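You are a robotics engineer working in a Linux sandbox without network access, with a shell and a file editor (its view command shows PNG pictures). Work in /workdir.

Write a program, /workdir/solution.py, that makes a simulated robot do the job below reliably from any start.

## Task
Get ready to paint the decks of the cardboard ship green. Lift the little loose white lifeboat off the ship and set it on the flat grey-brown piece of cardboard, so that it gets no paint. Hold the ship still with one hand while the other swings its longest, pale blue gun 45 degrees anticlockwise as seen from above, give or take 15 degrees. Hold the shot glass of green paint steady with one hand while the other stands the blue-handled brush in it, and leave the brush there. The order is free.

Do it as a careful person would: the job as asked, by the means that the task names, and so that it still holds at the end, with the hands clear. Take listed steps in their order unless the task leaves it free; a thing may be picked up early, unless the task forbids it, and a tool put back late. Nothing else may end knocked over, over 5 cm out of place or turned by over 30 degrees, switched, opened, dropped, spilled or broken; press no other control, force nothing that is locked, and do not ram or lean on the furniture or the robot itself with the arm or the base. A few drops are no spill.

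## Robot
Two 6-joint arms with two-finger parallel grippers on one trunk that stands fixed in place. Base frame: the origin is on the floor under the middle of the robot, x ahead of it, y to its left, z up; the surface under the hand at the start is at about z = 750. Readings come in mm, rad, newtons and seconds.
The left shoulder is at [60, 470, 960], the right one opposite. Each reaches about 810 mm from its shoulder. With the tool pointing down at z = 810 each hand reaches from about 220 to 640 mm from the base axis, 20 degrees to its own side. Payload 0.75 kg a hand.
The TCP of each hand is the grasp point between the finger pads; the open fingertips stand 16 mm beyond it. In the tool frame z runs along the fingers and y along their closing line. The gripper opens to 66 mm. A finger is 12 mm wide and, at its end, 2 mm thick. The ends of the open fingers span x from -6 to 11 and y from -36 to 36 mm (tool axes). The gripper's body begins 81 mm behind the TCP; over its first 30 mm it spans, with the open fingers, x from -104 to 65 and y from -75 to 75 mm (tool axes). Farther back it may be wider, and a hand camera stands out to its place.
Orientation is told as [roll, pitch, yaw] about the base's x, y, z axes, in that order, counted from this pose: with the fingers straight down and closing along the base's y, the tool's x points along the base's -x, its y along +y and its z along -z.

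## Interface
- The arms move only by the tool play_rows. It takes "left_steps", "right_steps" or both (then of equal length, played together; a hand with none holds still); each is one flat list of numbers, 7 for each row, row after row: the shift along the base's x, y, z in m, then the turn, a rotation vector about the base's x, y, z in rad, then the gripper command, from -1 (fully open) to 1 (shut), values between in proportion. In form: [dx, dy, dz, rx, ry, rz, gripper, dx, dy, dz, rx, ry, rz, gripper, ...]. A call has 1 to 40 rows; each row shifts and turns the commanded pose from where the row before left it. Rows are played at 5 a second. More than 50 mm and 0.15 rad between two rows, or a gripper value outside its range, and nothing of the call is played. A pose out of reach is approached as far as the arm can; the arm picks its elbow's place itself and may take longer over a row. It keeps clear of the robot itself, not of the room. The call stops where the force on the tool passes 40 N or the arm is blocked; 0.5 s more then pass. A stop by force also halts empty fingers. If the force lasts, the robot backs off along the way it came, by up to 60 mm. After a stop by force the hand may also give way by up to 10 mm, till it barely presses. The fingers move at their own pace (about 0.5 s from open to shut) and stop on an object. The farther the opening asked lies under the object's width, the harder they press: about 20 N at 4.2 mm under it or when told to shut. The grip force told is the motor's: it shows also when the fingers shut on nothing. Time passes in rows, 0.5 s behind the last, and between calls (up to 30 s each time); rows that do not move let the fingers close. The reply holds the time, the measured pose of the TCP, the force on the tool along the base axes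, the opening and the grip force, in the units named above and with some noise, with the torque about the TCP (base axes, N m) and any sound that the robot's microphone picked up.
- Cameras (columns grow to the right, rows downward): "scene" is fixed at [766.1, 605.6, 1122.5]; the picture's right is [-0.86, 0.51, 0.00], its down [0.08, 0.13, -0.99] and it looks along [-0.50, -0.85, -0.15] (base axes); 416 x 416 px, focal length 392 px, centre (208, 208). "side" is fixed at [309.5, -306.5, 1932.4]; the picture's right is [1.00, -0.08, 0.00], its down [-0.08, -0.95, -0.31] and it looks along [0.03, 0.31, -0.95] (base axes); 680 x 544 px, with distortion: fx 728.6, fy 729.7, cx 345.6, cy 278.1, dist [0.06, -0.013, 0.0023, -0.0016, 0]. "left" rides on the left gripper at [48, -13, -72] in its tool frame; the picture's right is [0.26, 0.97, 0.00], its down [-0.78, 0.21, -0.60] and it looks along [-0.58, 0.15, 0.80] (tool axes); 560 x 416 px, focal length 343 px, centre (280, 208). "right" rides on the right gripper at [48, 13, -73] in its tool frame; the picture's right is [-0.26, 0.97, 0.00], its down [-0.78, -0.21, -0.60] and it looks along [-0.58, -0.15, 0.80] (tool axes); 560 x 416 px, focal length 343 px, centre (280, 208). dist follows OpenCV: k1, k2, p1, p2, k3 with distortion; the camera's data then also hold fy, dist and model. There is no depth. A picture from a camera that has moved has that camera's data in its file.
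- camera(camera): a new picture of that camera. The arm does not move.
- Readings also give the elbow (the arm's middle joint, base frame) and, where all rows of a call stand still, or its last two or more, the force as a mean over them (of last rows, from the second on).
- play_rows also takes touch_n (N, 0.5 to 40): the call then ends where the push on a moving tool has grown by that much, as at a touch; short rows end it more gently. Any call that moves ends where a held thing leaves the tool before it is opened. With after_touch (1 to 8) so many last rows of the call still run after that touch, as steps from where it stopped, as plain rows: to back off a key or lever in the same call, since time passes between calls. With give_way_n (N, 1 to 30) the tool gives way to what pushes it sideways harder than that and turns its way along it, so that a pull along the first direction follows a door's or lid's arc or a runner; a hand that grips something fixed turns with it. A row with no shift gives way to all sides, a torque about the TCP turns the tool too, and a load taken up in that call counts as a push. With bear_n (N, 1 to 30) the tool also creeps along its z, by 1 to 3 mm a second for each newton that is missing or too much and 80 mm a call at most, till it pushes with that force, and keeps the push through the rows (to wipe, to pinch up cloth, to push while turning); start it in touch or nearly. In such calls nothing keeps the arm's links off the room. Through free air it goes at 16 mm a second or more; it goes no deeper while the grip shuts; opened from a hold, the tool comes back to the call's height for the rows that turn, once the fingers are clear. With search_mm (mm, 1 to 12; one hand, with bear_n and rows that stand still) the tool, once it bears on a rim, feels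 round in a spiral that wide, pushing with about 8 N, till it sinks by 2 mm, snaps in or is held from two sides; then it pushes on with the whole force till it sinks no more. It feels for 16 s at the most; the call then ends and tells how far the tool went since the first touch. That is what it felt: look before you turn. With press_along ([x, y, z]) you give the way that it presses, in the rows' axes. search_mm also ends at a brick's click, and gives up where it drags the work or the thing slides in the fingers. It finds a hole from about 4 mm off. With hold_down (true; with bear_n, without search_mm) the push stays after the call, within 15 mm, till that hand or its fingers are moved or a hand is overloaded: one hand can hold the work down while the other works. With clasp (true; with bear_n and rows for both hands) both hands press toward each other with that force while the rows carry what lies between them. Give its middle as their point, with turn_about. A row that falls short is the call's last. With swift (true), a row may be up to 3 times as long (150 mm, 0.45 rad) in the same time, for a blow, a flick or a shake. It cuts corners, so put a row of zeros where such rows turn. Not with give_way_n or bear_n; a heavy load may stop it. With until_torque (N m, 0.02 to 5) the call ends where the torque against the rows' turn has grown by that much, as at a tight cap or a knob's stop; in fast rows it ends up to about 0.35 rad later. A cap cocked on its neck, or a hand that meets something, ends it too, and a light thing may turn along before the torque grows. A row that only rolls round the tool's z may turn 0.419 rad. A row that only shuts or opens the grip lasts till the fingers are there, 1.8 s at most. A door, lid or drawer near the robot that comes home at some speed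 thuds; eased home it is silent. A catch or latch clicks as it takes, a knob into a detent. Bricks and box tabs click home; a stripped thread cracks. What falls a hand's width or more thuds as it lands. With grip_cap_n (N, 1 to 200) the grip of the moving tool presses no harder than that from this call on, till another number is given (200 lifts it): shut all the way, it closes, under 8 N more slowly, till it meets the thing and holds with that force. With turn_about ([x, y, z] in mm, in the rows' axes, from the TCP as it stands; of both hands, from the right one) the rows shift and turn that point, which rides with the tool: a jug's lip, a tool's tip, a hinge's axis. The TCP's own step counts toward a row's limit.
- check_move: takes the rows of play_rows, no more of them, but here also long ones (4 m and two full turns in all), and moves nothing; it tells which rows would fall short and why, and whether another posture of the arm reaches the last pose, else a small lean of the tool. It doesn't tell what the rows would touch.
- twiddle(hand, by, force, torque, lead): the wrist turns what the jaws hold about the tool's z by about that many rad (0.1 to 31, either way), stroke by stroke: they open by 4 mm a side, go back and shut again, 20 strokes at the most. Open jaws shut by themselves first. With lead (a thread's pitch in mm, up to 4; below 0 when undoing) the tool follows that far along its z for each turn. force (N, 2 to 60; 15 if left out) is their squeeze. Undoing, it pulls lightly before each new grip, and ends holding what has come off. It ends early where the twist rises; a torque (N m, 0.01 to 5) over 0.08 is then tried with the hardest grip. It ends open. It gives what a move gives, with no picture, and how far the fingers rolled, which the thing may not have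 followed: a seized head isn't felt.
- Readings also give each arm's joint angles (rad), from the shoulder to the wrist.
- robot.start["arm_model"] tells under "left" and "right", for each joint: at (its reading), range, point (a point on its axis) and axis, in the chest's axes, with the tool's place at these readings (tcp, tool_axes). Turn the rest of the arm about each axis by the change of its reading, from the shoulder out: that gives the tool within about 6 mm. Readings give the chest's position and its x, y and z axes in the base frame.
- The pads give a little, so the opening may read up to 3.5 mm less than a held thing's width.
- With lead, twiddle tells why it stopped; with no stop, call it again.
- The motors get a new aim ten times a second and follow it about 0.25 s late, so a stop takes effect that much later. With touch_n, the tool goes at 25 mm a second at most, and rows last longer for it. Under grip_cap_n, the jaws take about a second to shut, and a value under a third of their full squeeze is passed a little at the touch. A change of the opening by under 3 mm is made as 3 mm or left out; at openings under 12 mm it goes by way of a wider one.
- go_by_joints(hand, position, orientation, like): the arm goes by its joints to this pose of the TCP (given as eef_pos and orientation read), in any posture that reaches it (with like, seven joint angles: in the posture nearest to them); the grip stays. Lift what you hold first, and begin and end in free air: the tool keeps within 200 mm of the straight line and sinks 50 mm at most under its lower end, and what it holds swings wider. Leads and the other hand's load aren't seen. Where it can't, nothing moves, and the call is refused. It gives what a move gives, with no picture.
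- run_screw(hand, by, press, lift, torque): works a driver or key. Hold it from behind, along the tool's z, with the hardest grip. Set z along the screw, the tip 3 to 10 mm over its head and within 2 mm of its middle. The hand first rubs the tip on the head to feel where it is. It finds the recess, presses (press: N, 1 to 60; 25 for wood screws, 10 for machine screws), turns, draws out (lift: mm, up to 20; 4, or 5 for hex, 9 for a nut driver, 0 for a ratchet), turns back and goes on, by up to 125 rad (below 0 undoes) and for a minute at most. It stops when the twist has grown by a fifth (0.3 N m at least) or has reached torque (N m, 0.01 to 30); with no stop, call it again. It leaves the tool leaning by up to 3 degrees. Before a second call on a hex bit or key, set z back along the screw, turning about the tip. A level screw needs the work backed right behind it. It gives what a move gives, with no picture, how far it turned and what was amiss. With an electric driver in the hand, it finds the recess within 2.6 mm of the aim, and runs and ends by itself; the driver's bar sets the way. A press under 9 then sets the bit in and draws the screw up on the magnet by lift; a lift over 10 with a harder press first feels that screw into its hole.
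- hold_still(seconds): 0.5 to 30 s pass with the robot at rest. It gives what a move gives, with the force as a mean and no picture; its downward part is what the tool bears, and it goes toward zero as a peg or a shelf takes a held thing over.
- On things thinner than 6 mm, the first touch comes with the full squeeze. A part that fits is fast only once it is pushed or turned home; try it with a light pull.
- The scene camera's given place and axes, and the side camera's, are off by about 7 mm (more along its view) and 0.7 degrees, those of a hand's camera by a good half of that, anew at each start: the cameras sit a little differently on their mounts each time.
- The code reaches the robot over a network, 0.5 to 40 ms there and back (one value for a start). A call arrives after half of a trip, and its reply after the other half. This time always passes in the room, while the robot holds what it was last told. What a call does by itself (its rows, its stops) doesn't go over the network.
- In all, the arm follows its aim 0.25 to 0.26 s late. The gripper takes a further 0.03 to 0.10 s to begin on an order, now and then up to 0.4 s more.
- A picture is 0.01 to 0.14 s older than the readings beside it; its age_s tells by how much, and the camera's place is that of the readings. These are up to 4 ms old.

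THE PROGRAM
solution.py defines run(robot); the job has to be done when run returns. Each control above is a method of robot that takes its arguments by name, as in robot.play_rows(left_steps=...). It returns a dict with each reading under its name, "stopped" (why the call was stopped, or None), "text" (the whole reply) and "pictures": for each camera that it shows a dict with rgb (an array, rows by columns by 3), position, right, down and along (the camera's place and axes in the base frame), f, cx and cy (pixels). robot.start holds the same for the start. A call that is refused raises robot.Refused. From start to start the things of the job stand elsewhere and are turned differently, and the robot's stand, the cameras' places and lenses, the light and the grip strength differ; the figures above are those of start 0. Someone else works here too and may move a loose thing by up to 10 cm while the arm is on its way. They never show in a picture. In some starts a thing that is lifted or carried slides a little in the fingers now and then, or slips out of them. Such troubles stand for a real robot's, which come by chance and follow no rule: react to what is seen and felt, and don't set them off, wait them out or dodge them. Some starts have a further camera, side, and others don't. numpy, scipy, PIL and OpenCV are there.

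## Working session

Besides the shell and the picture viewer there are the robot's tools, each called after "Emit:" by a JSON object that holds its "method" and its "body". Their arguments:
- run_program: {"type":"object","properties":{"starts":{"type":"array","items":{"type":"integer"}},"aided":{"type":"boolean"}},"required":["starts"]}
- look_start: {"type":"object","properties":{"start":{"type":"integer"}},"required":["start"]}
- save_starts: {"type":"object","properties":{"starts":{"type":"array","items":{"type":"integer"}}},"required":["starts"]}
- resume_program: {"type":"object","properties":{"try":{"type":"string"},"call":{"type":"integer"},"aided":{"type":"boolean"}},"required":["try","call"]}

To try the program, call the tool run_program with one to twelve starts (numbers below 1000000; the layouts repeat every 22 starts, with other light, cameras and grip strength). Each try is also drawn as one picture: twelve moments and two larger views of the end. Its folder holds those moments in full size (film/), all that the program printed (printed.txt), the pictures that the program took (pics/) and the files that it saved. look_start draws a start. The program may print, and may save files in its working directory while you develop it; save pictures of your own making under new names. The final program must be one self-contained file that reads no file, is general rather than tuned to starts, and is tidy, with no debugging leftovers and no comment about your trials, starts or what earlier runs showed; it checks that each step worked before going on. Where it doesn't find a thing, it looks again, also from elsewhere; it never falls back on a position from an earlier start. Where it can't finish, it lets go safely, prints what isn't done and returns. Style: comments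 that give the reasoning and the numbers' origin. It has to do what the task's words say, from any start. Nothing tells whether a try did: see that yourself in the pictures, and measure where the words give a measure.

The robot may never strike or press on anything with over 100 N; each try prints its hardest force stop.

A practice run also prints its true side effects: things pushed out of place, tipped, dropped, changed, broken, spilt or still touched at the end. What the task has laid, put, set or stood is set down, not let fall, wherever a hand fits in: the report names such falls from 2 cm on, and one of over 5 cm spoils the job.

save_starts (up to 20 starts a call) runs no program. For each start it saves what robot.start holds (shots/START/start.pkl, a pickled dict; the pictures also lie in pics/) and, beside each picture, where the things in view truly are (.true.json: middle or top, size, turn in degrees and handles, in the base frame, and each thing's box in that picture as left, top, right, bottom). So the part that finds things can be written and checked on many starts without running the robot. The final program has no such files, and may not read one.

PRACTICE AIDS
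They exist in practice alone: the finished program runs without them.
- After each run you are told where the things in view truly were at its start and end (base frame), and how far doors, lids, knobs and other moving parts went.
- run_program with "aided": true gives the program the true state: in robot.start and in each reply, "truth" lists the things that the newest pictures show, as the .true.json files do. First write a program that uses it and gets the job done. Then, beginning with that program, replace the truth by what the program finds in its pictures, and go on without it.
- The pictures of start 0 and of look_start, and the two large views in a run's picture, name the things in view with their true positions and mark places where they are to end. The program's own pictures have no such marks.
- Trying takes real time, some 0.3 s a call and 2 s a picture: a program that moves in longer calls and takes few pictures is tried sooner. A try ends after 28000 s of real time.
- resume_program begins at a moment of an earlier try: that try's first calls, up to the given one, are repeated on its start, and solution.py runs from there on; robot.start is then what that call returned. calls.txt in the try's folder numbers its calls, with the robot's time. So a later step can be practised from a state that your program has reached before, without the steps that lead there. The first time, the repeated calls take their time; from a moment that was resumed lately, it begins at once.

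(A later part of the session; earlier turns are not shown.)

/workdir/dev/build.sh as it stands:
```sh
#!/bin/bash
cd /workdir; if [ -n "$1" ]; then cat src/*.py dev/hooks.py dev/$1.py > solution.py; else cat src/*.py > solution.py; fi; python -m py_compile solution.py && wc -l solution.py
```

```bash
cd /workdir; dev/build.sh; awk 'length>100{print FNR}' solution.py; grep -n "open(\|pickle\|truth\|imwrite\|print(" solution.py; python -m pyflakes solution.py 2>&1 | head; md5sum solution.py
```

```text
1891 solution.py
1463:        print("Trouble:", trouble)
1891:    print("Not done: " + "; ".join(undone) + "." if undone else "All steps are done and checked.")
python3.13: No module named pyflakes
948d4188c04b42d7fbba6b48c993d091  solution.py
```

Emit:
{"method": "run_program", "body": {"starts": [1100,1101,1102,1103,1104,1105,1106,1107,1108,1109,1110]}}

```text
start 1100: the program ran to its end; ended at 581 s after 325 calls; force stops 0; side effects: none; picture: runs/038_start1100/film.png
truly, at the start (base frame, mm): lifeboat middle [570.0, -118.0, 806.0], turned -90.0 degrees; cardboard test panel middle [235.0, 43.0, 751.0], turned -88.0 degrees; cardboard ship middle [585.0, 34.0, 843.0], turned -96.0 degrees; gun turret middle [593.0, 121.0, 849.0], turned to 0.0 degrees (shut 0.0, open 70.0); shot glass of paint middle [416.0, 53.0, 775.0], turned -105.0 degrees; flat paint brush middle [459.0, -113.0, 754.0], turned 83.0 degrees; red flag middle [584.0, 12.0, 938.0], turned -96.0 degrees
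truly, at the end (base frame, mm): lifeboat middle [236.0, 35.0, 757.0], turned 35.0 degrees; cardboard test panel middle [235.0, 43.0, 751.0], turned -88.0 degrees; cardboard ship middle [585.0, 34.0, 843.0], turned -96.0 degrees; gun turret middle [582.0, 118.0, 849.0], turned to 44.4 degrees (shut 0.0, open 70.0); shot glass of paint middle [416.0, 53.0, 775.0], turned -105.0 degrees; flat paint brush middle [364.0, 45.0, 867.0], turned 6.0 degrees; round paint brush middle [465.0, -496.0, 753.0], turned 88.0 degrees; red paint pot cap middle [560.0, -515.0, 798.0], turned -90.0 degrees; empty shot glass middle [540.0, -425.0, 775.0], turned -90.0 degrees; red paint pot middle [560.0, -515.0, 775.0], turned -90.0 degrees; sponge middle [505.0, -325.0, 766.0]
truly, parts that move: gun turret turns from 0 (shut) to 70 (open) degrees: 0 at the start, 0 to 44.4 on the way, 44.4 at the end; lamp arm turns from 0 (shut) to 35 (open) degrees: 0 at the start, 0 to 0 on the way, 0 at the end; dryer switch slides from 0 (shut) to 22 (open) mm: -0 at the start, -0 to -0 on the way, -0 at the end
Trouble: the right arm was stopped: stopped in row 7 (right hand): the held thing left the tool; the commanded pose is now the measured one
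Trouble: the lifeboat is not to be seen
All steps are done and checked.

start 1101: the program ran to its end; ended at 332 s after 212 calls; force stops 0; side effects: none; picture: runs/038_start1101/film.png
truly, at the start (base frame, mm): lifeboat middle [570.0, -168.0, 806.0], turned -90.0 degrees; cardboard test panel middle [295.0, -187.0, 751.0], turned -91.0 degrees; cardboard ship middle [585.0, -16.0, 843.0], turned -96.0 degrees; gun turret middle [593.0, 71.0, 849.0], turned to 0.0 degrees (shut 0.0, open 70.0); shot glass of paint middle [409.0, 24.0, 775.0], turned -75.0 degrees; flat paint brush middle [429.0, -181.0, 754.0], turned 87.0 degrees; red flag middle [584.0, -38.0, 938.0], turned -96.0 degrees
truly, at the end (base frame, mm): lifeboat middle [295.0, -187.0, 757.0], turned -69.0 degrees; cardboard test panel middle [295.0, -187.0, 751.0], turned -91.0 degrees; cardboard ship middle [586.0, -15.0, 843.0], turned -96.0 degrees; gun turret middle [583.0, 68.0, 849.0], turned to 45.6 degrees (shut 0.0, open 70.0); shot glass of paint middle [411.0, 23.0, 775.0], turned -76.0 degrees; flat paint brush middle [358.0, 21.0, 867.0], turned 2.0 degrees; round paint brush middle [465.0, -546.0, 753.0], turned 88.0 degrees; red paint pot cap middle [560.0, -565.0, 798.0], turned -90.0 degrees; empty shot glass middle [540.0, -475.0, 775.0], turned -90.0 degrees; sponge middle [505.0, -375.0, 766.0]; red paint pot middle [560.0, -565.0, 775.0], turned -90.0 degrees
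truly, parts that move: gun turret turns from 0 (shut) to 70 (open) degrees: 0 at the start, -0.2 to 45.6 on the way, 45.6 at the end; lamp arm turns from 0 (shut) to 35 (open) degrees: 0 at the start, 0 to 0 on the way, 0 at the end
All steps are done and checked.

start 1102: the program ran to its end; ended at 334 s after 210 calls; force stops 0; side effects: none; picture: runs/038_start1102/film.png
truly, at the start (base frame, mm): lifeboat middle [570.0, -118.0, 806.0], turned -90.0 degrees; cardboard test panel middle [256.0, 12.0, 751.0], turned 101.0 degrees; cardboard ship middle [585.0, 34.0, 843.0], turned -96.0 degrees; gun turret middle [593.0, 121.0, 849.0], turned to 0.0 degrees (shut 0.0, open 70.0); shot glass of paint middle [391.0, 107.0, 775.0], turned 154.0 degrees; flat paint brush middle [327.0, -146.0, 754.0], turned 3.0 degrees; dryer switch middle [565.0, -716.0, 800.0], slid to -0.0 (shut 0.0, open 22.0); red flag middle [584.0, 12.0, 938.0], turned -96.0 degrees; red paint pot cap middle [560.0, -515.0, 798.0], turned -90.0 degrees; round paint brush middle [465.0, -496.0, 753.0], turned 88.0 degrees; hair dryer middle [586.0, -673.0, 778.0], turned -90.0 degrees; red paint pot middle [560.0, -515.0, 775.0], turned -90.0 degrees; empty shot glass middle [540.0, -425.0, 775.0], turned -90.0 degrees
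truly, at the end (base frame, mm): lifeboat middle [249.0, 12.0, 757.0], turned -56.0 degrees; cardboard test panel middle [256.0, 12.0, 751.0], turned 101.0 degrees; cardboard ship middle [585.0, 34.0, 843.0], turned -96.0 degrees; gun turret middle [583.0, 118.0, 849.0], turned to 44.5 degrees (shut 0.0, open 70.0); shot glass of paint middle [395.0, 107.0, 775.0], turned 154.0 degrees; flat paint brush middle [341.0, 100.0, 868.0], turned 5.0 degrees; round paint brush middle [465.0, -496.0, 753.0], turned 88.0 degrees; red paint pot cap middle [560.0, -515.0, 798.0], turned -90.0 degrees; empty shot glass middle [540.0, -425.0, 775.0], turned -90.0 degrees; red paint pot middle [560.0, -515.0, 775.0], turned -90.0 degrees; sponge middle [505.0, -325.0, 766.0]
truly, parts that move: gun turret turns from 0 (shut) to 70 (open) degrees: 0 at the start, 0 to 44.5 on the way, 44.5 at the end; dryer switch slides from 0 (shut) to 22 (open) mm: -0 at the start, -0 to -0 on the way, -0 at the end; lamp arm turns from 0 (shut) to 35 (open) degrees: 0 at the start, 0 to 0 on the way, 0 at the end
All steps are done and checked.

start 1103: the program ran to its end; ended at 346 s after 213 calls; force stops 0; side effects: none; picture: runs/038_start1103/film.png
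truly, at the start (base frame, mm): lifeboat middle [570.0, -218.0, 806.0], turned -90.0 degrees; cardboard test panel middle [239.0, -58.0, 751.0], turned -139.0 degrees; cardboard ship middle [585.0, -66.0, 843.0], turned -96.0 degrees; gun turret middle [593.0, 21.0, 849.0], turned to 0.0 degrees (shut 0.0, open 70.0); shot glass of paint middle [425.0, 103.0, 775.0], turned 3.0 degrees; flat paint brush middle [408.0, -245.0, 754.0], turned 73.0 degrees; red flag middle [584.0, -88.0, 938.0], turned -96.0 degrees
truly, at the end (base frame, mm): lifeboat middle [238.0, -56.0, 757.0], turned -51.0 degrees; cardboard test panel middle [239.0, -58.0, 751.0], turned -139.0 degrees; cardboard ship middle [584.0, -66.0, 843.0], turned -95.0 degrees; gun turret middle [582.0, 18.0, 849.0], turned to 42.2 degrees (shut 0.0, open 70.0); shot glass of paint middle [428.0, 102.0, 775.0], turned 4.0 degrees; flat paint brush middle [373.0, 98.0, 867.0], turned 4.0 degrees; sponge middle [505.0, -425.0, 766.0]; round paint brush middle [465.0, -596.0, 753.0], turned 88.0 degrees; empty shot glass middle [540.0, -525.0, 775.0], turned -90.0 degrees; red paint pot cap middle [560.0, -615.0, 798.0], turned -90.0 degrees; red paint pot middle [560.0, -615.0, 775.0], turned -90.0 degrees
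truly, parts that move: gun turret turns from 0 (shut) to 70 (open) degrees: 0 at the start, -0.1 to 42.3 on the way, 42.2 at the end; lamp arm turns from 0 (shut) to 35 (open) degrees: 0 at the start, 0 to 0 on the way, 0 at the end
All steps are done and checked.

start 1104: the program ran to its end; ended at 353 s after 221 calls; force stops 0; side effects: none; picture: runs/038_start1104/film.png
truly, at the start (base frame, mm): lifeboat middle [520.0, -118.0, 806.0], turned -90.0 degrees; cardboard test panel middle [243.0, 2.0, 751.0], turned -168.0 degrees; cardboard ship middle [535.0, 34.0, 843.0], turned -96.0 degrees; gun turret middle [543.0, 121.0, 849.0], turned to 0.0 degrees (shut 0.0, open 70.0); shot glass of paint middle [383.0, 68.0, 775.0], turned -61.0 degrees; flat paint brush middle [387.0, -131.0, 754.0], turned -81.0 degrees; red flag middle [534.0, 12.0, 938.0], turned -96.0 degrees; sponge middle [455.0, -325.0, 766.0]
truly, at the end (base frame, mm): lifeboat middle [241.0, 5.0, 757.0], turned -61.0 degrees; cardboard test panel middle [243.0, 2.0, 751.0], turned -168.0 degrees; cardboard ship middle [535.0, 35.0, 843.0], turned -95.0 degrees; gun turret middle [533.0, 118.0, 849.0], turned to 45.2 degrees (shut 0.0, open 70.0); shot glass of paint middle [384.0, 68.0, 775.0], turned -61.0 degrees; flat paint brush middle [332.0, 70.0, 868.0], turned -1.0 degrees; red paint pot cap middle [510.0, -515.0, 798.0], turned -90.0 degrees; round paint brush middle [415.0, -496.0, 753.0], turned 88.0 degrees; empty shot glass middle [490.0, -425.0, 775.0], turned -90.0 degrees; red paint pot middle [510.0, -515.0, 775.0], turned -90.0 degrees; sponge middle [455.0, -325.0, 766.0]; lamp arm middle [634.0, 418.0, 1353.0], turned to 0.0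 degrees (shut 0.0, open 35.0); grey paint pot cap middle [620.0, -500.0, 798.0], turned -90.0 degrees; rinse jar middle [590.0, -360.0, 792.0], turned -90.0 degrees
truly, parts that move: gun turret turns from 0 (shut) to 70 (open) degrees: 0 at the start, -0.2 to 45.2 on the way, 45.2 at the end; lamp arm turns from 0 (shut) to 35 (open) degrees: 0 at the start, 0 to 0 on the way, 0 at the end
All steps are done and checked.

start 1105: the program ran to its end; ended at 336 s after 209 calls; force stops 0; side effects: none; picture: runs/038_start1105/film.png
truly, at the start (base frame, mm): lifeboat middle [520.0, -118.0, 806.0], turned -90.0 degrees; cardboard test panel middle [270.0, -147.0, 751.0], turned -169.0 degrees; cardboard ship middle [535.0, 34.0, 843.0], turned -96.0 degrees; gun turret middle [543.0, 121.0, 849.0], turned to 0.0 degrees (shut 0.0, open 70.0); shot glass of paint middle [336.0, 113.0, 775.0], turned -11.0 degrees; flat paint brush middle [409.0, -113.0, 754.0], turned 83.0 degrees; red flag middle [534.0, 12.0, 938.0], turned -96.0 degrees; dryer switch middle [515.0, -716.0, 800.0], slid to -0.0 (shut 0.0, open 22.0); red paint pot cap middle [510.0, -515.0, 798.0], turned -90.0 degrees; hair dryer middle [536.0, -673.0, 778.0], turned -90.0 degrees; round paint brush middle [415.0, -496.0, 753.0], turned 88.0 degrees; red paint pot middle [510.0, -515.0, 775.0], turned -90.0 degrees; empty shot glass middle [490.0, -425.0, 775.0], turned -90.0 degrees; hot glue gun middle [517.0, -920.0, 764.0], turned -90.0 degrees; grey paint pot cap middle [620.0, -500.0, 798.0], turned -90.0 degrees
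truly, at the end (base frame, mm): lifeboat middle [268.0, -144.0, 757.0], turned -69.0 degrees; cardboard test panel middle [270.0, -147.0, 751.0], turned -169.0 degrees; cardboard ship middle [534.0, 35.0, 843.0], turned -96.0 degrees; gun turret middle [532.0, 118.0, 849.0], turned to 43.4 degrees (shut 0.0, open 70.0); shot glass of paint middle [339.0, 113.0, 775.0], turned -10.0 degrees; flat paint brush middle [287.0, 106.0, 868.0], turned 4.0 degrees; round paint brush middle [415.0, -496.0, 753.0], turned 88.0 degrees; red paint pot cap middle [510.0, -515.0, 798.0], turned -90.0 degrees; empty shot glass middle [490.0, -425.0, 775.0], turned -90.0 degrees; red paint pot middle [510.0, -515.0, 775.0], turned -90.0 degrees; sponge middle [455.0, -325.0, 766.0]; lamp arm middle [634.0, 418.0, 1353.0], turned to 0.0 degrees (shut 0.0, open 35.0); grey paint pot cap middle [620.0, -500.0, 798.0], turned -90.0 degrees; rinse jar middle [590.0, -360.0, 792.0], turned -90.0 degrees
truly, parts that move: gun turret turns from 0 (shut) to 70 (open) degrees: 0 at the start, 0 to 43.4 on the way, 43.4 at the end; dryer switch slides from 0 (shut) to 22 (open) mm: -0 at the start, -0 to -0 on the way, -0 at the end; lamp arm turns from 0 (shut) to 35 (open) degrees: 0 at the start, 0 to 0 on the way, 0 at the end
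All steps are done and checked.

start 1106: the program ran to its end; ended at 342 s after 219 calls; force stops 0; side effects: none; picture: runs/038_start1106/film.png
truly, at the start (base frame, mm): lifeboat middle [520.0, -168.0, 806.0], turned -90.0 degrees; cardboard test panel middle [233.0, -1.0, 751.0], turned -168.0 degrees; cardboard ship middle [535.0, -16.0, 843.0], turned -96.0 degrees; gun turret middle [543.0, 71.0, 849.0], turned to 0.0 degrees (shut 0.0, open 70.0); shot glass of paint middle [357.0, 138.0, 775.0], turned -162.0 degrees; flat paint brush middle [410.0, -163.0, 754.0], turned 83.0 degrees; dryer switch middle [515.0, -766.0, 800.0], slid to -0.0 (shut 0.0, open 22.0); red flag middle [534.0, -38.0, 938.0], turned -96.0 degrees; red paint pot cap middle [510.0, -565.0, 798.0], turned -90.0 degrees; round paint brush middle [415.0, -546.0, 753.0], turned 88.0 degrees; red paint pot middle [510.0, -565.0, 775.0], turned -90.0 degrees; hair dryer middle [536.0, -723.0, 778.0], turned -90.0 degrees; empty shot glass middle [490.0, -475.0, 775.0], turned -90.0 degrees; grey paint pot cap middle [620.0, -550.0, 798.0], turned -90.0 degrees; grey paint pot middle [620.0, -550.0, 775.0], turned -90.0 degrees
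truly, at the end (base frame, mm): lifeboat middle [235.0, 4.0, 757.0], turned -59.0 degrees; cardboard test panel middle [233.0, -1.0, 751.0], turned -168.0 degrees; cardboard ship middle [537.0, -15.0, 843.0], turned -95.0 degrees; gun turret middle [534.0, 68.0, 849.0], turned to 44.8 degrees (shut 0.0, open 70.0); shot glass of paint middle [359.0, 138.0, 775.0], turned -163.0 degrees; flat paint brush middle [306.0, 127.0, 868.0], turned 10.0 degrees; round paint brush middle [415.0, -546.0, 753.0], turned 88.0 degrees; red paint pot cap middle [510.0, -565.0, 798.0], turned -90.0 degrees; empty shot glass middle [490.0, -475.0, 775.0], turned -90.0 degrees; sponge middle [455.0, -375.0, 766.0]; red paint pot middle [510.0, -565.0, 775.0], turned -90.0 degrees; rinse jar middle [590.0, -410.0, 792.0], turned -90.0 degrees; grey paint pot cap middle [620.0, -550.0, 798.0], turned -90.0 degrees; lamp arm middle [634.0, 369.0, 1353.0], turned to 0.0 degrees (shut 0.0, open 35.0)
truly, parts that move: gun turret turns from 0 (shut) to 70 (open) degrees: 0 at the start, 0 to 44.8 on the way, 44.8 at the end; dryer switch slides from 0 (shut) to 22 (open) mm: -0 at the start, -0 to -0 on the way, -0 at the end; lamp arm turns from 0 (shut) to 35 (open) degrees: 0 at the start, 0 to 0 on the way, 0 at the end
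All steps are done and checked.

start 1107: the program ran to its end; ended at 339 s after 211 calls; force stops 0; side effects: none; picture: runs/038_start1107/film.png
truly, at the start (base frame, mm): lifeboat middle [520.0, -168.0, 806.0], turned -90.0 degrees; cardboard test panel middle [229.0, -161.0, 751.0], turned 0.0 degrees; cardboard ship middle [535.0, -16.0, 843.0], turned -96.0 degrees; gun turret middle [543.0, 71.0, 849.0], turned to 0.0 degrees (shut 0.0, open 70.0); shot glass of paint middle [330.0, -27.0, 775.0], turned 86.0 degrees; flat paint brush middle [342.0, -274.0, 754.0], turned -3.0 degrees; red flag middle [534.0, -38.0, 938.0], turned -96.0 degrees; sponge middle [455.0, -375.0, 766.0]
truly, at the end (base frame, mm): lifeboat middle [233.0, -155.0, 757.0], turned -45.0 degrees; cardboard test panel middle [229.0, -161.0, 751.0], turned 0.0 degrees; cardboard ship middle [535.0, -15.0, 843.0], turned -96.0 degrees; gun turret middle [533.0, 69.0, 849.0], turned to 44.5 degrees (shut 0.0, open 70.0); shot glass of paint middle [333.0, -28.0, 775.0], turned 88.0 degrees; flat paint brush middle [280.0, -30.0, 868.0], turned 2.0 degrees; round paint brush middle [415.0, -546.0, 753.0], turned 88.0 degrees; red paint pot cap middle [510.0, -565.0, 798.0], turned -90.0 degrees; empty shot glass middle [490.0, -475.0, 775.0], turned -90.0 degrees; sponge middle [455.0, -375.0, 766.0]; red paint pot middle [510.0, -565.0, 775.0], turned -90.0 degrees; rinse jar middle [590.0, -410.0, 792.0], turned -90.0 degrees; grey paint pot cap middle [620.0, -550.0, 798.0], turned -90.0 degrees; lamp arm middle [634.0, 369.0, 1353.0], turned to 0.0 degrees (shut 0.0, open 35.0)
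truly, parts that move: gun turret turns from 0 (shut) to 70 (open) degrees: 0 at the start, 0 to 44.6 on the way, 44.5 at the end; lamp arm turns from 0 (shut) to 35 (open) degrees: 0 at the start, 0 to 0 on the way, 0 at the end
All steps are done and checked.

start 1108: the program ran to its end; ended at 341 s after 214 calls; force stops 0; side effects: none; picture: runs/038_start1108/film.png
truly, at the start (base frame, mm): lifeboat middle [570.0, -168.0, 806.0], turned -90.0 degrees; cardboard test panel middle [280.0, -97.0, 751.0], turned -38.0 degrees; cardboard ship middle [585.0, -16.0, 843.0], turned -96.0 degrees; gun turret middle [593.0, 71.0, 849.0], turned to 0.0 degrees (shut 0.0, open 70.0); shot glass of paint middle [402.0, 108.0, 775.0], turned 14.0 degrees; flat paint brush middle [425.0, -131.0, 754.0], turned -95.0 degrees; dryer switch middle [565.0, -766.0, 800.0], slid to -0.0 (shut 0.0, open 22.0); red flag middle [584.0, -38.0, 938.0], turned -96.0 degrees; round paint brush middle [465.0, -546.0, 753.0], turned 88.0 degrees; red paint pot cap middle [560.0, -565.0, 798.0], turned -90.0 degrees; red paint pot middle [560.0, -565.0, 775.0], turned -90.0 degrees; hair dryer middle [586.0, -723.0, 778.0], turned -90.0 degrees; empty shot glass middle [540.0, -475.0, 775.0], turned -90.0 degrees
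truly, at the end (base frame, mm): lifeboat middle [277.0, -96.0, 757.0], turned -59.0 degrees; cardboard test panel middle [280.0, -97.0, 751.0], turned -38.0 degrees; cardboard ship middle [587.0, -15.0, 843.0], turned -96.0 degrees; gun turret middle [585.0, 68.0, 849.0], turned to 43.0 degrees (shut 0.0, open 70.0); shot glass of paint middle [403.0, 109.0, 775.0], turned 15.0 degrees; flat paint brush middle [351.0, 98.0, 867.0], turned 10.0 degrees; round paint brush middle [465.0, -546.0, 753.0], turned 88.0 degrees; sponge middle [505.0, -375.0, 766.0]; empty shot glass middle [540.0, -475.0, 775.0], turned -90.0 degrees; red paint pot cap middle [560.0, -565.0, 798.0], turned -90.0 degrees; red paint pot middle [560.0, -565.0, 775.0], turned -90.0 degrees
truly, parts that move: gun turret turns from 0 (shut) to 70 (open) degrees: 0 at the start, -0.1 to 43.1 on the way, 43 at the end; dryer switch slides from 0 (shut) to 22 (open) mm: -0 at the start, -0 to -0 on the way, -0 at the end; lamp arm turns from 0 (shut) to 35 (open) degrees: 0 at the start, 0 to 0 on the way, 0 at the end
All steps are done and checked.

start 1109: the program ran to its end; ended at 339 s after 216 calls; force stops 0; side effects: none; picture: runs/038_start1109/film.png
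truly, at the start (base frame, mm): lifeboat middle [570.0, -118.0, 806.0], turned -90.0 degrees; cardboard test panel middle [228.0, 25.0, 751.0], turned 53.0 degrees; cardboard ship middle [585.0, 34.0, 843.0], turned -96.0 degrees; gun turret middle [593.0, 121.0, 849.0], turned to 0.0 degrees (shut 0.0, open 70.0); shot glass of paint middle [369.0, 161.0, 775.0], turned 179.0 degrees; flat paint brush middle [408.0, -10.0, 754.0], turned 80.0 degrees; red flag middle [584.0, 12.0, 938.0], turned -96.0 degrees
truly, at the end (base frame, mm): lifeboat middle [225.0, 26.0, 757.0], turned -54.0 degrees; cardboard test panel middle [228.0, 25.0, 751.0], turned 53.0 degrees; cardboard ship middle [585.0, 34.0, 843.0], turned -96.0 degrees; gun turret middle [584.0, 118.0, 849.0], turned to 42.7 degrees (shut 0.0, open 70.0); shot glass of paint middle [370.0, 161.0, 775.0], turned 178.0 degrees; flat paint brush middle [317.0, 151.0, 868.0], turned 9.0 degrees; round paint brush middle [465.0, -496.0, 753.0], turned 88.0 degrees; red paint pot cap middle [560.0, -515.0, 798.0], turned -90.0 degrees; empty shot glass middle [540.0, -425.0, 775.0], turned -90.0 degrees; sponge middle [505.0, -325.0, 766.0]; red paint pot middle [560.0, -515.0, 775.0], turned -90.0 degrees
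truly, parts that move: gun turret turns from 0 (shut) to 70 (open) degrees: 0 at the start, -0.1 to 42.8 on the way, 42.7 at the end; lamp arm turns from 0 (shut) to 35 (open) degrees: 0 at the start, 0 to 0 on the way, 0 at the end
All steps are done and checked.

start 1110: the program ran to its end; ended at 341 s after 211 calls; force stops 0; side effects: none; picture: runs/038_start1110/film.png
truly, at the start (base frame, mm): lifeboat middle [570.0, -168.0, 806.0], turned -90.0 degrees; cardboard test panel middle [296.0, -85.0, 751.0], turned -31.0 degrees; cardboard ship middle [585.0, -16.0, 843.0], turned -96.0 degrees; gun turret middle [593.0, 71.0, 849.0], turned to 0.0 degrees (shut 0.0, open 70.0); shot glass of paint middle [436.0, 150.0, 775.0], turned -173.0 degrees; flat paint brush middle [459.0, -163.0, 754.0], turned 83.0 degrees; dryer switch middle [565.0, -766.0, 800.0], slid to -0.0 (shut 0.0, open 22.0); red flag middle [584.0, -38.0, 938.0], turned -96.0 degrees; red paint pot cap middle [560.0, -565.0, 798.0], turned -90.0 degrees; round paint brush middle [465.0, -546.0, 753.0], turned 88.0 degrees; red paint pot middle [560.0, -565.0, 775.0], turned -90.0 degrees; hair dryer middle [586.0, -723.0, 778.0], turned -90.0 degrees; empty shot glass middle [540.0, -475.0, 775.0], turned -90.0 degrees
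truly, at the end (base frame, mm): lifeboat middle [291.0, -85.0, 757.0], turned -60.0 degrees; cardboard test panel middle [296.0, -85.0, 751.0], turned -31.0 degrees; cardboard ship middle [584.0, -16.0, 843.0], turned -95.0 degrees; gun turret middle [581.0, 68.0, 849.0], turned to 46.1 degrees (shut 0.0, open 70.0); shot glass of paint middle [437.0, 150.0, 775.0], turned -173.0 degrees; flat paint brush middle [457.0, 95.0, 865.0], turned 109.0 degrees; round paint brush middle [465.0, -546.0, 753.0], turned 88.0 degrees; red paint pot cap middle [560.0, -565.0, 798.0], turned -90.0 degrees; sponge middle [505.0, -375.0, 766.0]; empty shot glass middle [540.0, -475.0, 775.0], turned -90.0 degrees; red paint pot middle [560.0, -565.0, 775.0], turned -90.0 degrees
truly, parts that move: gun turret turns from 0 (shut) to 70 (open) degrees: 0 at the start, 0 to 46.1 on the way, 46.1 at the end; dryer switch slides from 0 (shut) to 22 (open) mm: -0 at the start, -0 to -0 on the way, -0 at the end; lamp arm turns from 0 (shut) to 35 (open) degrees: 0 at the start, 0 to 0 on the way, 0 at the end
All steps are done and checked.
```

View /workdir/runs/038_start1100/film.png

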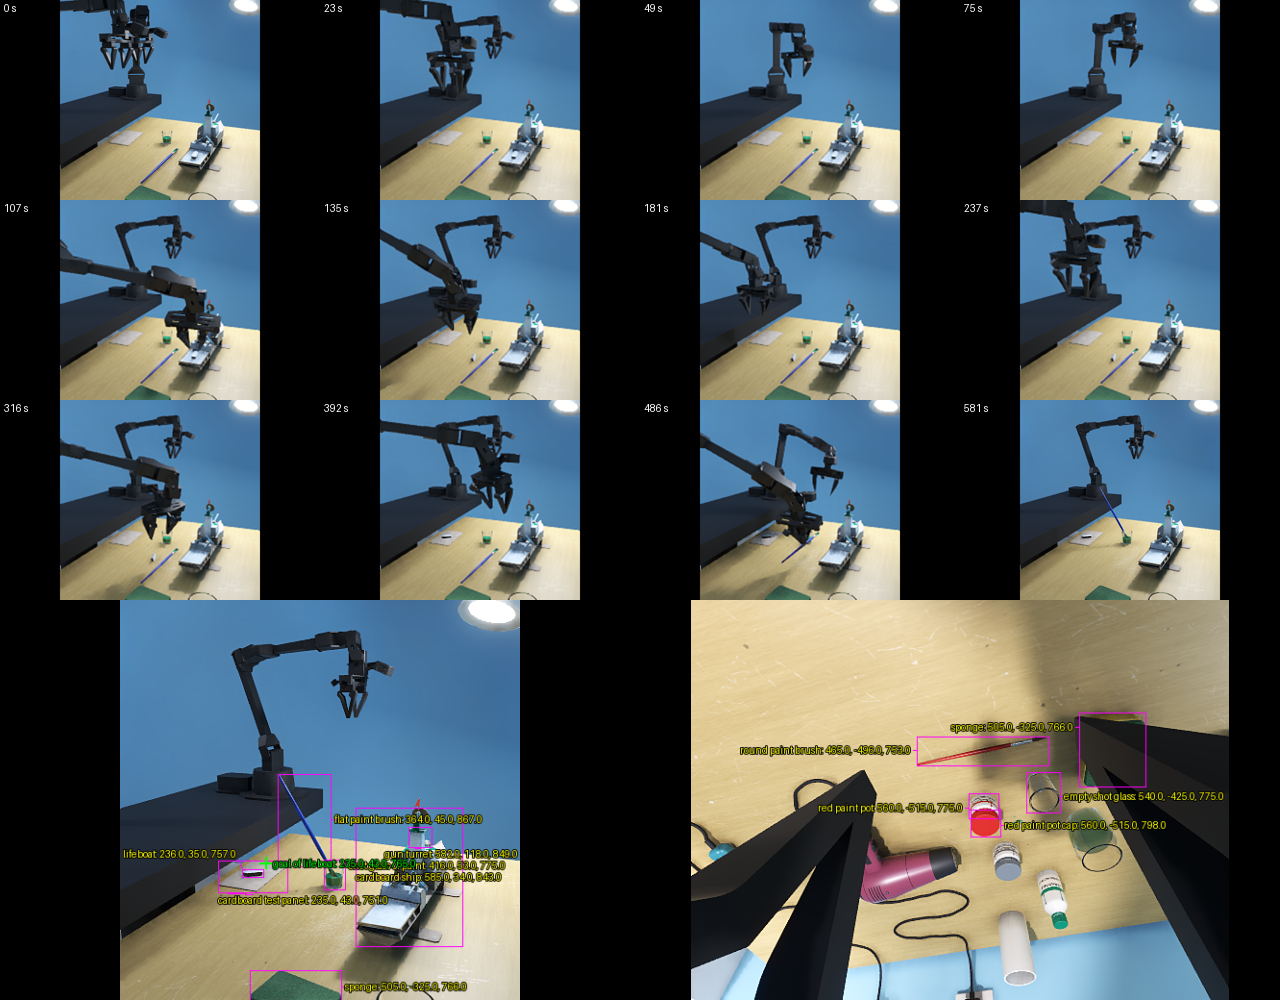

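```bash
cd /workdir/runs/038_start1100; ls pics | head -80 | tr '\n' ' '; echo; ls film; sed -n '60,190p' calls.txt | cut -c1-90 | grep -n "camera\|stop\|left the" | head -50
```

```text
000_left.json 000_left.png 000_right.json 000_right.png 000_scene.json 000_scene.png 000_side.json 000_side.png 007_right.json 007_right.png 012_right.json 012_right.png 018_right.json 018_right.png 024_right.json 024_right.png 029_right.json 029_right.png 034_right.json 034_right.png 040_left.json 040_left.png 045_left.json 045_left.png 051_left.json 051_left.png 057_left.json 057_left.png 062_left.json 062_left.png 067_left.json 067_left.png 075_right.json 075_right.png 081_right.json 081_right.png 107_right.json 107_right.png 112_right.json 112_right.png 117_right.json 117_right.png 122_right.json 122_right.png 127_right.json 127_right.png 133_right.json 133_right.png 139_right.json 139_right.png 144_right.json 144_right.png 150_right.json 150_right.png 155_right.json 155_right.png 159_right.json 159_right.png 165_right.json 165_right.png 170_right.json 170_right.png 175_right.json 175_right.png 179_right.json 179_right.png 184_right.json 184_right.png 188_right.json 188_right.png 194_right.json 194_right.png 200_right.json 200_right.png 229_right.json 229_right.png 233_right.json 233_right.png 237_right.json 237_right.png 
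00_0s.png
01_23s.png
02_49s.png
03_75s.png
04_107s.png
05_135s.png
06_181s.png
07_237s.png
08_316s.png
09_392s.png
10_486s.png
11_581s.png
2:61 98.0 s camera
7:66 104.9 s camera
28:87 137.8 s camera
32:91 142.6 s camera
37:96 149.6 s camera
41:100 155.8 s camera
45:104 162.5 s camera
50:109 172.2 s camera
55:114 182.3 s camera
59:118 193.8 s camera
64:123 210.4 s camera
68:127 227.2 s camera
72:131 232.1 s camera
77:136 239.6 s camera
82:141 247.1 s camera
86:145 252.6 s camera
90:149 260.3 s camera
94:153 275.5 s camera
98:157 280.2 s camera
103:162 287.4 s camera
108:167 321.7 s camera
```

```bash
cd /workdir; sed -n '64,90p' runs/038_start1100/calls.txt | cut -c1-200; ls runs | grep -n "start1012\|start134"; cat dev/h7.py; cat dev/r8.py | tail -40; cat dev/hooks.py | head -80
```

```text
64 103.9 s play_rows
65 104.9 s hold_still
66 104.9 s camera
67 107.2 s play_rows
68 108.8 s play_rows
69 110.1 s play_rows
70 111.3 s play_rows
71 112.4 s play_rows
72 113.4 s play_rows
73 116.1 s play_rows
74 117.9 s play_rows
75 120.1 s play_rows
76 121.7 s play_rows
77 124.4 s play_rows
78 125.4 s hold_still
79 127.0 s play_rows
80 128.9 s play_rows
81 130.9 s play_rows
82 132.6 s play_rows
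83 133.6 s hold_still
84 135.2 s play_rows
85 136.7 s play_rows
86 137.8 s hold_still
87 137.8 s camera
88 139.8 s play_rows
89 141.5 s play_rows
90 142.6 s hold_still
150:026_start1012
160:027_start1012
180:031_start134
184:032_start1012
185:032_start134
186:033_start134
198:035_start134
214:037_start134
import pickle,sys,numpy as np
D=pickle.load(open(f'/workdir/runs/{sys.argv[1]}/log.pkl','rb'))
from lib import *
np.set_printoptions(precision=1,suppress=True,linewidth=200)
ch=Chain(D['start'],'right')
T=[e for e in D['trace'] if e['hand']=='right']
ks=[k for k,e in enumerate(T) if e['load']=='lifeboat']
show=sorted({j for k in ks for j in range(k-2,k+2)})
for j in show:
    e=T[j]
    P=ch.pose(e['reading']); b=e['truth'].get('lifeboat')
    print(e['n'],'%.1f'%e['t'],P.p,'gap %.1f'%e['gap'],e['load'],b and (b['centre'],b['yaw'],P.to_own(b['centre']).round(1)),e['sound'],(e['stopped'] or '')[:60])
real_run = run
def run(robot):
    install(robot)
    try: real_run(robot)
    except Exception: print(traceback.format_exc()[-900:])
    finally: dump(robot)
def true_boat():
    for e in TRACE[::-1]:
        if 'lifeboat' in e['truth']: return e['truth']['lifeboat']
_tb = Eyes.tipped_boat
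def tb(self, arm, seen):
    r = _tb(self, arm, seen); t = true_boat()
    print('tipped?', seen, r and round(np.arctan2(r.R[2, 1], r.R[2, 2]) / DEG), r and r.to_base([0, 0, 5]).round(), 'true', t and t['centre'], t and t.get('size'))
    return r
Eyes.tipped_boat = tb
import random
_cl = Job.carry_low
def cl(self, end):
    Job.carry_low = _cl
    arm = self.right; start = arm.pose
    for _ in range(400):
        mid = start.toward(end, random.uniform(0.3, 1.05)); boat = mid.carry(arm.held)
        spin = turn(random.choice([-1, 1]) * random.uniform(48, 62) * DEG * boat.R[:, 0])
        at = np.array([*boat.p[:2] + [random.uniform(-15, 15), random.uniform(-15, 15)], self.eyes.calibration.table + random.uniform(35, 55)])
        pose = pose_with(arm.held.p, at, spin @ mid.R)
        if arm.leeway([pose, pose.shifted(60 * UP), backed(pose, 70)], margin=6) > 0: break
    else: print('no drop'); return _cl(self, end)
    arm.travel(pose.shifted(60 * UP)); arm.line(pose)
    print('Drop at', at.round())
    arm.set_gap(34); arm.set_gap(0)
    raise Trouble('simulated slip')
Job.carry_low = cl
def work(self):
    self.eyes.survey()
    ok = self.attempt(self.move_lifeboat, 5)
    self.right.park()
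    return [] if ok else ['boat']
Job.work = work


# ---- dev hooks ----
import pickle, time, traceback
LOG = []; TRACE = []; OUT = open('dev.txt', 'w')
import builtins
def print(*a, **k):
    builtins.print(*a, **k, file=OUT); OUT.flush()
    if not str(a[0]).startswith(' '): builtins.print(*a, **k)
def install(robot):
    np.set_printoptions(precision=1, suppress=True, linewidth=200)
    pic = Arm.picture
    def picture(self):
        v = pic(self)
        LOG.append(dict(tag='s' if not self.calibration.mounts else str(len(LOG)), hand=v.hand, pic=dict(rgb=v.rgb, f=v.focal, cx=280., cy=208., position=v.told.p, right=v.told.R[:, 0], down=v.told.R[:, 1], along=v.told.R[:, 2]), joints=v.joints, gap=v.gap, room={k: tuple(p) for k, p in self.room.items()}))
        return v
    Arm.picture = picture
    rd = Arm.read
    def read(self, reply):
        rd(self, reply)
        TRACE.append(dict(n=len(LOG), t=reply['time'], hand=self.hand, reading=self.reading, gap=self.gap, stopped=reply.get('stopped'), load=self.cargo, sag=getattr(self, 'sag', None), sound=[(k, reply[k]) for k in reply if 'sound' in k], truth={t['name']: t for t in reply.get('truth', []) if t['name'] in ('lifeboat', 'flat paint brush', 'shot glass of paint', 'cardboard test panel', 'cardboard ship')}))
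    Arm.read = read
    FITS = []
    for cls, name in ((Lines, 'fit'), (Colours, 'spot')):
        def wrapit(f, name):
            def g(self, *a, **k):
                r = f(self, *a, **k); FITS.append(f'{name[0]}{r[1]:.2f}'); return r
            return g
        setattr(cls, name, wrapit(getattr(cls, name), name))
    note = Eyes.note
    def note2(self, name, views, *a, **k):
        old = self.room.get(name)
        r = note(self, name, views, *a, **k)
        if len(views) < 6 or not r: print(f' {len(LOG)-1}:{name}', *FITS, 'NONE' if not r else (r.p.round() if not old else f'd{old.to_own(r.p)[:2]} {wrap(heading(r)-heading(old))/DEG:.0f}'))
        FITS.clear()
        return r
    Eyes.note = note2
    for nm in ('brush_turn', 'brush_shift'):
        def wr(f, nm):
            def g(self, *a):
                r = f(self, *a); print(f' {len(LOG)-1}:{nm}', *FITS, r if r is None or nm != 'brush_turn' else round(r / DEG, 1)); FITS.clear(); return r
            return g
        setattr(Eyes, nm, wr(getattr(Eyes, nm), nm))
    ms = Arm.miss
    def miss(self, pose):
        r = ms(self, pose); FITS2.append(round(float(r), 1)); return r
    Arm.miss = miss; FITS2 = []
    app = Arm.approach
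    def app2(self, pose, *a, **k):
        app(self, pose, *a, **k); print(' approach', self.hand, self.pose.to_base(TIP) - pose.to_base(TIP), 'bias', self.bias, 'legs', *FITS2); FITS2.clear()
    Arm.approach = app2
    ch = Job.check_hold
    def ch2(self, arm, name):
        print(' hold', name, arm.gap); ch(self, arm, name)
    Job.check_hold = ch2
def dump(robot):
    st = {k: v for k, v in robot.start.items() if k != 'pictures'}
    pickle.dump(dict(log=LOG, start=st, trace=TRACE), open('log.pkl', 'wb'))
```

```bash
cd /workdir/dev; for r in 026_start1012 027_start1012 031_start134 033_start134 035_start134; do echo == $r; cat ../runs/$r/printed.txt | head -3 | cut -c1-150; [ -f ../runs/$r/log.pkl ] && python h7.py $r | head -12 | cut -c1-190; done
```

```text
== 026_start1012
Trouble: the right arm was stopped: stopped in row 8 (right hand): the held thing left the tool; the commanded pose is now the measured one
Trouble: the lifeboat is not to be seen
Trouble: the lifeboat is not to be seen
== 027_start1012
All steps are done and checked.
17 131.3 [ 570.8 -121.4  823.5] gap 28.1 None ([570.0, -118.0, 806.0], -90.0, array([ 4.3,  0.9, 17.3])) [] 
17 134.4 [ 571.4 -121.2  825.2] gap 15.1 None ([571.0, -117.0, 807.0], -91.0, array([ 3.9,  0.6, 18.3])) [] 
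17 136.1 [ 572.6 -121.1  836.9] gap 15.1 lifeboat ([572.0, -117.0, 819.0], -91.0, array([ 3.7,  0.7, 18. ])) [] 
17 138.3 [ 483.6 -128.4  842.6] gap 15.1 lifeboat ([483.0, -125.0, 824.0], -91.0, array([ 4.7,  1. , 18.3])) [] 
17 139.8 [ 478.8 -129.5  798.4] gap 15.1 lifeboat ([479.0, -126.0, 780.0], -91.0, array([ 4.5, -0.3, 18.2])) [] 
17 141.7 [415.2 -80.7 799.5] gap 15.1 lifeboat ([414.0, -77.0, 781.0], -81.0, array([ 4.3,  0.6, 18.4])) [] 
17 143.6 [344.7 -36.3 799.3] gap 15.1 lifeboat ([343.0, -33.0, 780.0], -71.0, array([ 4.9,  0.6, 19. ])) [] 
17 145.3 [288.4   0.8 796.1] gap 15.1 lifeboat ([286.0, 4.0, 777.0], -62.0, array([ 4.4,  0.5, 19. ])) [] 
17 147.0 [233.8  41.5 799. ] gap 15.1 lifeboat ([231.0, 45.0, 779.0], -54.0, array([ 4.4,  0.3, 20. ])) [] 
17 148.3 [233.4  41.5 789.5] gap 14.9 lifeboat ([231.0, 45.0, 770.0], -54.0, array([ 4.4, -0.1, 19.5])) [] 
17 149.4 [234.4  43.7 786.9] gap 14.9 lifeboat ([232.0, 47.0, 767.0], -54.0, array([ 4.8,  0.3, 19.7])) [] 
17 150.5 [233.8  42.9 781.1] gap 14.9 lifeboat ([232.0, 47.0, 761.0], -54.0, array([ 4.7, -0.7, 20. ])) [] 
== 031_start134
~~~~^^^^^^^^^^^^^^^^^^^^^^^^^^^^^^^^^^^^^^^^^^^^^^^^^^^^^^^^^^^^
  File "solution.py", line 1629, in carry_boat
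    carry(place.shifted(20 * UP))
15 116.2 [561.8 -91.8 820.8] gap 27.9 None ([561.0, -88.0, 805.0], -92.0, array([ 2.8,  0.8, 16. ])) [] 
15 119.1 [561.6 -92.5 819. ] gap 15.0 None ([562.0, -88.0, 805.0], -93.0, array([ 1.4, -0.3, 14.6])) [] 
15 120.6 [ 560.2 -104.6  819.2] gap 15.0 lifeboat ([561.0, -100.0, 805.0], -92.0, array([ 1.4, -0.8, 14.9])) [] 
15 122.1 [ 557.2 -124.3  821.9] gap 15.0 lifeboat ([558.0, -120.0, 808.0], -93.0, array([ 1.5, -0.8, 14.5])) [] 
15 123.6 [ 559.1 -123.   835.2] gap 15.0 lifeboat ([560.0, -119.0, 821.0], -92.0, array([ 1.9, -0.9, 14.6])) [] 
15 125.8 [ 470.  -134.5  840.8] gap 15.0 lifeboat ([472.0, -130.0, 826.0], -92.0, array([ 1.8, -1.9, 15.4])) [] 
15 127.3 [ 467.2 -134.3  794.5] gap 15.0 lifeboat ([469.0, -130.0, 780.0], -92.0, array([ 1.9, -1.7, 15. ])) [] 
15 129.5 [390.2 -80.1 792.5] gap 15.0 lifeboat ([391.0, -76.0, 778.0], -81.0, array([ 2.2, -1.6, 14.8])) [] 
15 131.4 [318.8 -37.9 795.8] gap 15.0 lifeboat ([319.0, -33.0, 782.0], -71.0, array([ 1.5, -2. , 14.4])) [] 
15 133.9 [248.8   7.6 791. ] gap 0.0 lifeboat ([235.0, 1.0, 757.0], -65.0, array([12.8, 14.8, 31.8])) [] stopped in row 7 (right hand): the held thing left the tool;
== 033_start134
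All steps are done and checked.
14 108.7 [ 570.1 -120.4  818.2] gap 27.9 None ([570.0, -118.0, 806.0], -90.0, array([ 2.6, -0. , 12.2])) [] 
14 111.6 [ 570.6 -120.1  819.9] gap 15.0 None ([571.0, -118.0, 806.0], -91.0, array([ 3.5, -0.6, 13.6])) [] 
14 113.3 [ 569.9 -119.6  832.3] gap 15.0 lifeboat ([570.0, -117.0, 819.0], -90.0, array([ 2.8, -0.3, 13.3])) [] 
14 115.5 [ 480.8 -133.4  836.2] gap 15.3 lifeboat ([482.0, -131.0, 823.0], -89.0, array([ 3. , -1.4, 13.1])) [] 
14 117.0 [ 477.2 -133.   797. ] gap 15.3 lifeboat ([479.0, -130.0, 783.0], -88.0, array([ 2.9, -2.1, 14. ])) [] 
14 119.1 [397.7 -82.3 795.4] gap 15.3 lifeboat ([399.0, -79.0, 782.0], -77.0, array([ 2.7, -2.2, 13.4])) [] 
14 121.2 [319.5 -33.7 796.4] gap 15.0 lifeboat ([319.0, -29.0, 783.0], -65.0, array([ 1.2, -1.7, 14.1])) [] 
14 123.1 [252.1   6.9 790.6] gap 15.0 lifeboat ([251.0, 11.0, 778.0], -55.0, array([ 1.3, -1.7, 13.1])) [] 
14 124.4 [251.4   8.3 784. ] gap 15.0 lifeboat ([250.0, 13.0, 771.0], -55.0, array([ 0.9, -1.8, 13.8])) [] 
14 125.5 [251.9   9.1 781.8] gap 15.0 lifeboat ([251.0, 14.0, 769.0], -55.0, array([ 0.9, -2.2, 13.5])) [] 
14 126.7 [251.4   8.6 775.7] gap 15.0 lifeboat ([250.0, 13.0, 763.0], -55.0, array([ 1. , -1.5, 13.4])) [] 
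14 127.6 [251.    8.7 773.1] gap 15.0 lifeboat ([250.0, 14.0, 760.0], -55.0, array([ 0.7, -2.4, 13.9])) [] 
== 035_start134
Drop at [330.  -7. 798.]
Trouble: simulated slip
tipped? True None None true [325.0, -24.0, 755.0] [46.0, 16.0, 10.0]
14 109.5 [ 571.9 -120.4  820.1] gap 27.9 None ([570.0, -118.0, 806.0], -90.0, array([ 3.4,  1.8, 13.9])) [] 
14 112.4 [ 572.2 -121.2  819. ] gap 15.0 None ([573.0, -118.0, 807.0], -91.0, array([ 1.8, -0.9, 12.3])) [] 
14 114.1 [ 571.9 -120.6  831.3] gap 15.0 lifeboat ([573.0, -117.0, 820.0], -91.0, array([ 1.2, -1.2, 11.8])) [] 
14 115.4 [ 582.1 -115.4  892.4] gap 14.6 lifeboat ([582.0, -111.0, 881.0], -91.0, array([ 1. ,  1. , 12.1])) [] 
14 117.4 [ 571.9 -165.5  867.1] gap 14.6 lifeboat ([574.0, -168.0, 852.0], -112.0, array([ 2.8,  2.6, 15. ])) [] 
14 119.3 [ 573.1 -165.3  887.8] gap 14.6 lifeboat ([580.0, -173.0, 874.0], -125.0, array([ 5.5,  4.3, 15.8])) [] 
14 121.2 [ 537.6 -107.9  920.5] gap 14.6 lifeboat ([549.0, -115.0, 909.0], -114.0, array([ 8.3,  5.3, 14.7])) [] 
14 123.1 [442.  -31.  914.8] gap 14.6 lifeboat ([454.0, -33.0, 906.0], -88.0, array([ 8.8,  3.7, 11.6])) [] 
14 124.8 [316.5  -9.7 880.9] gap 14.6 lifeboat ([326.0, -7.0, 871.0], -66.0, array([ 7.6,  3.3, 11.2])) [] 
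14 126.7 [312.  -19.5 809.1] gap 14.6 lifeboat ([322.0, -17.0, 799.0], -66.0, array([ 7.9,  3.1, 11.6])) [] 
14 128.7 [311.7 -19.3 808.9] gap 33.7 lifeboat ([325.0, -24.0, 755.0], -32.0, array([25.6, 40.1, 29. ])) [] 
14 131.6 [311.9 -19.8 808.1] gap 0.0 lifeboat ([325.0, -24.0, 755.0], -32.0, array([24.9, 39.3, 29.2])) [] Traceback (most recent call last):
  File "/workdir/dev/h7.py", line 10, in <module>
    e=T[j]
      ~^^^
IndexError: list index out of range
```

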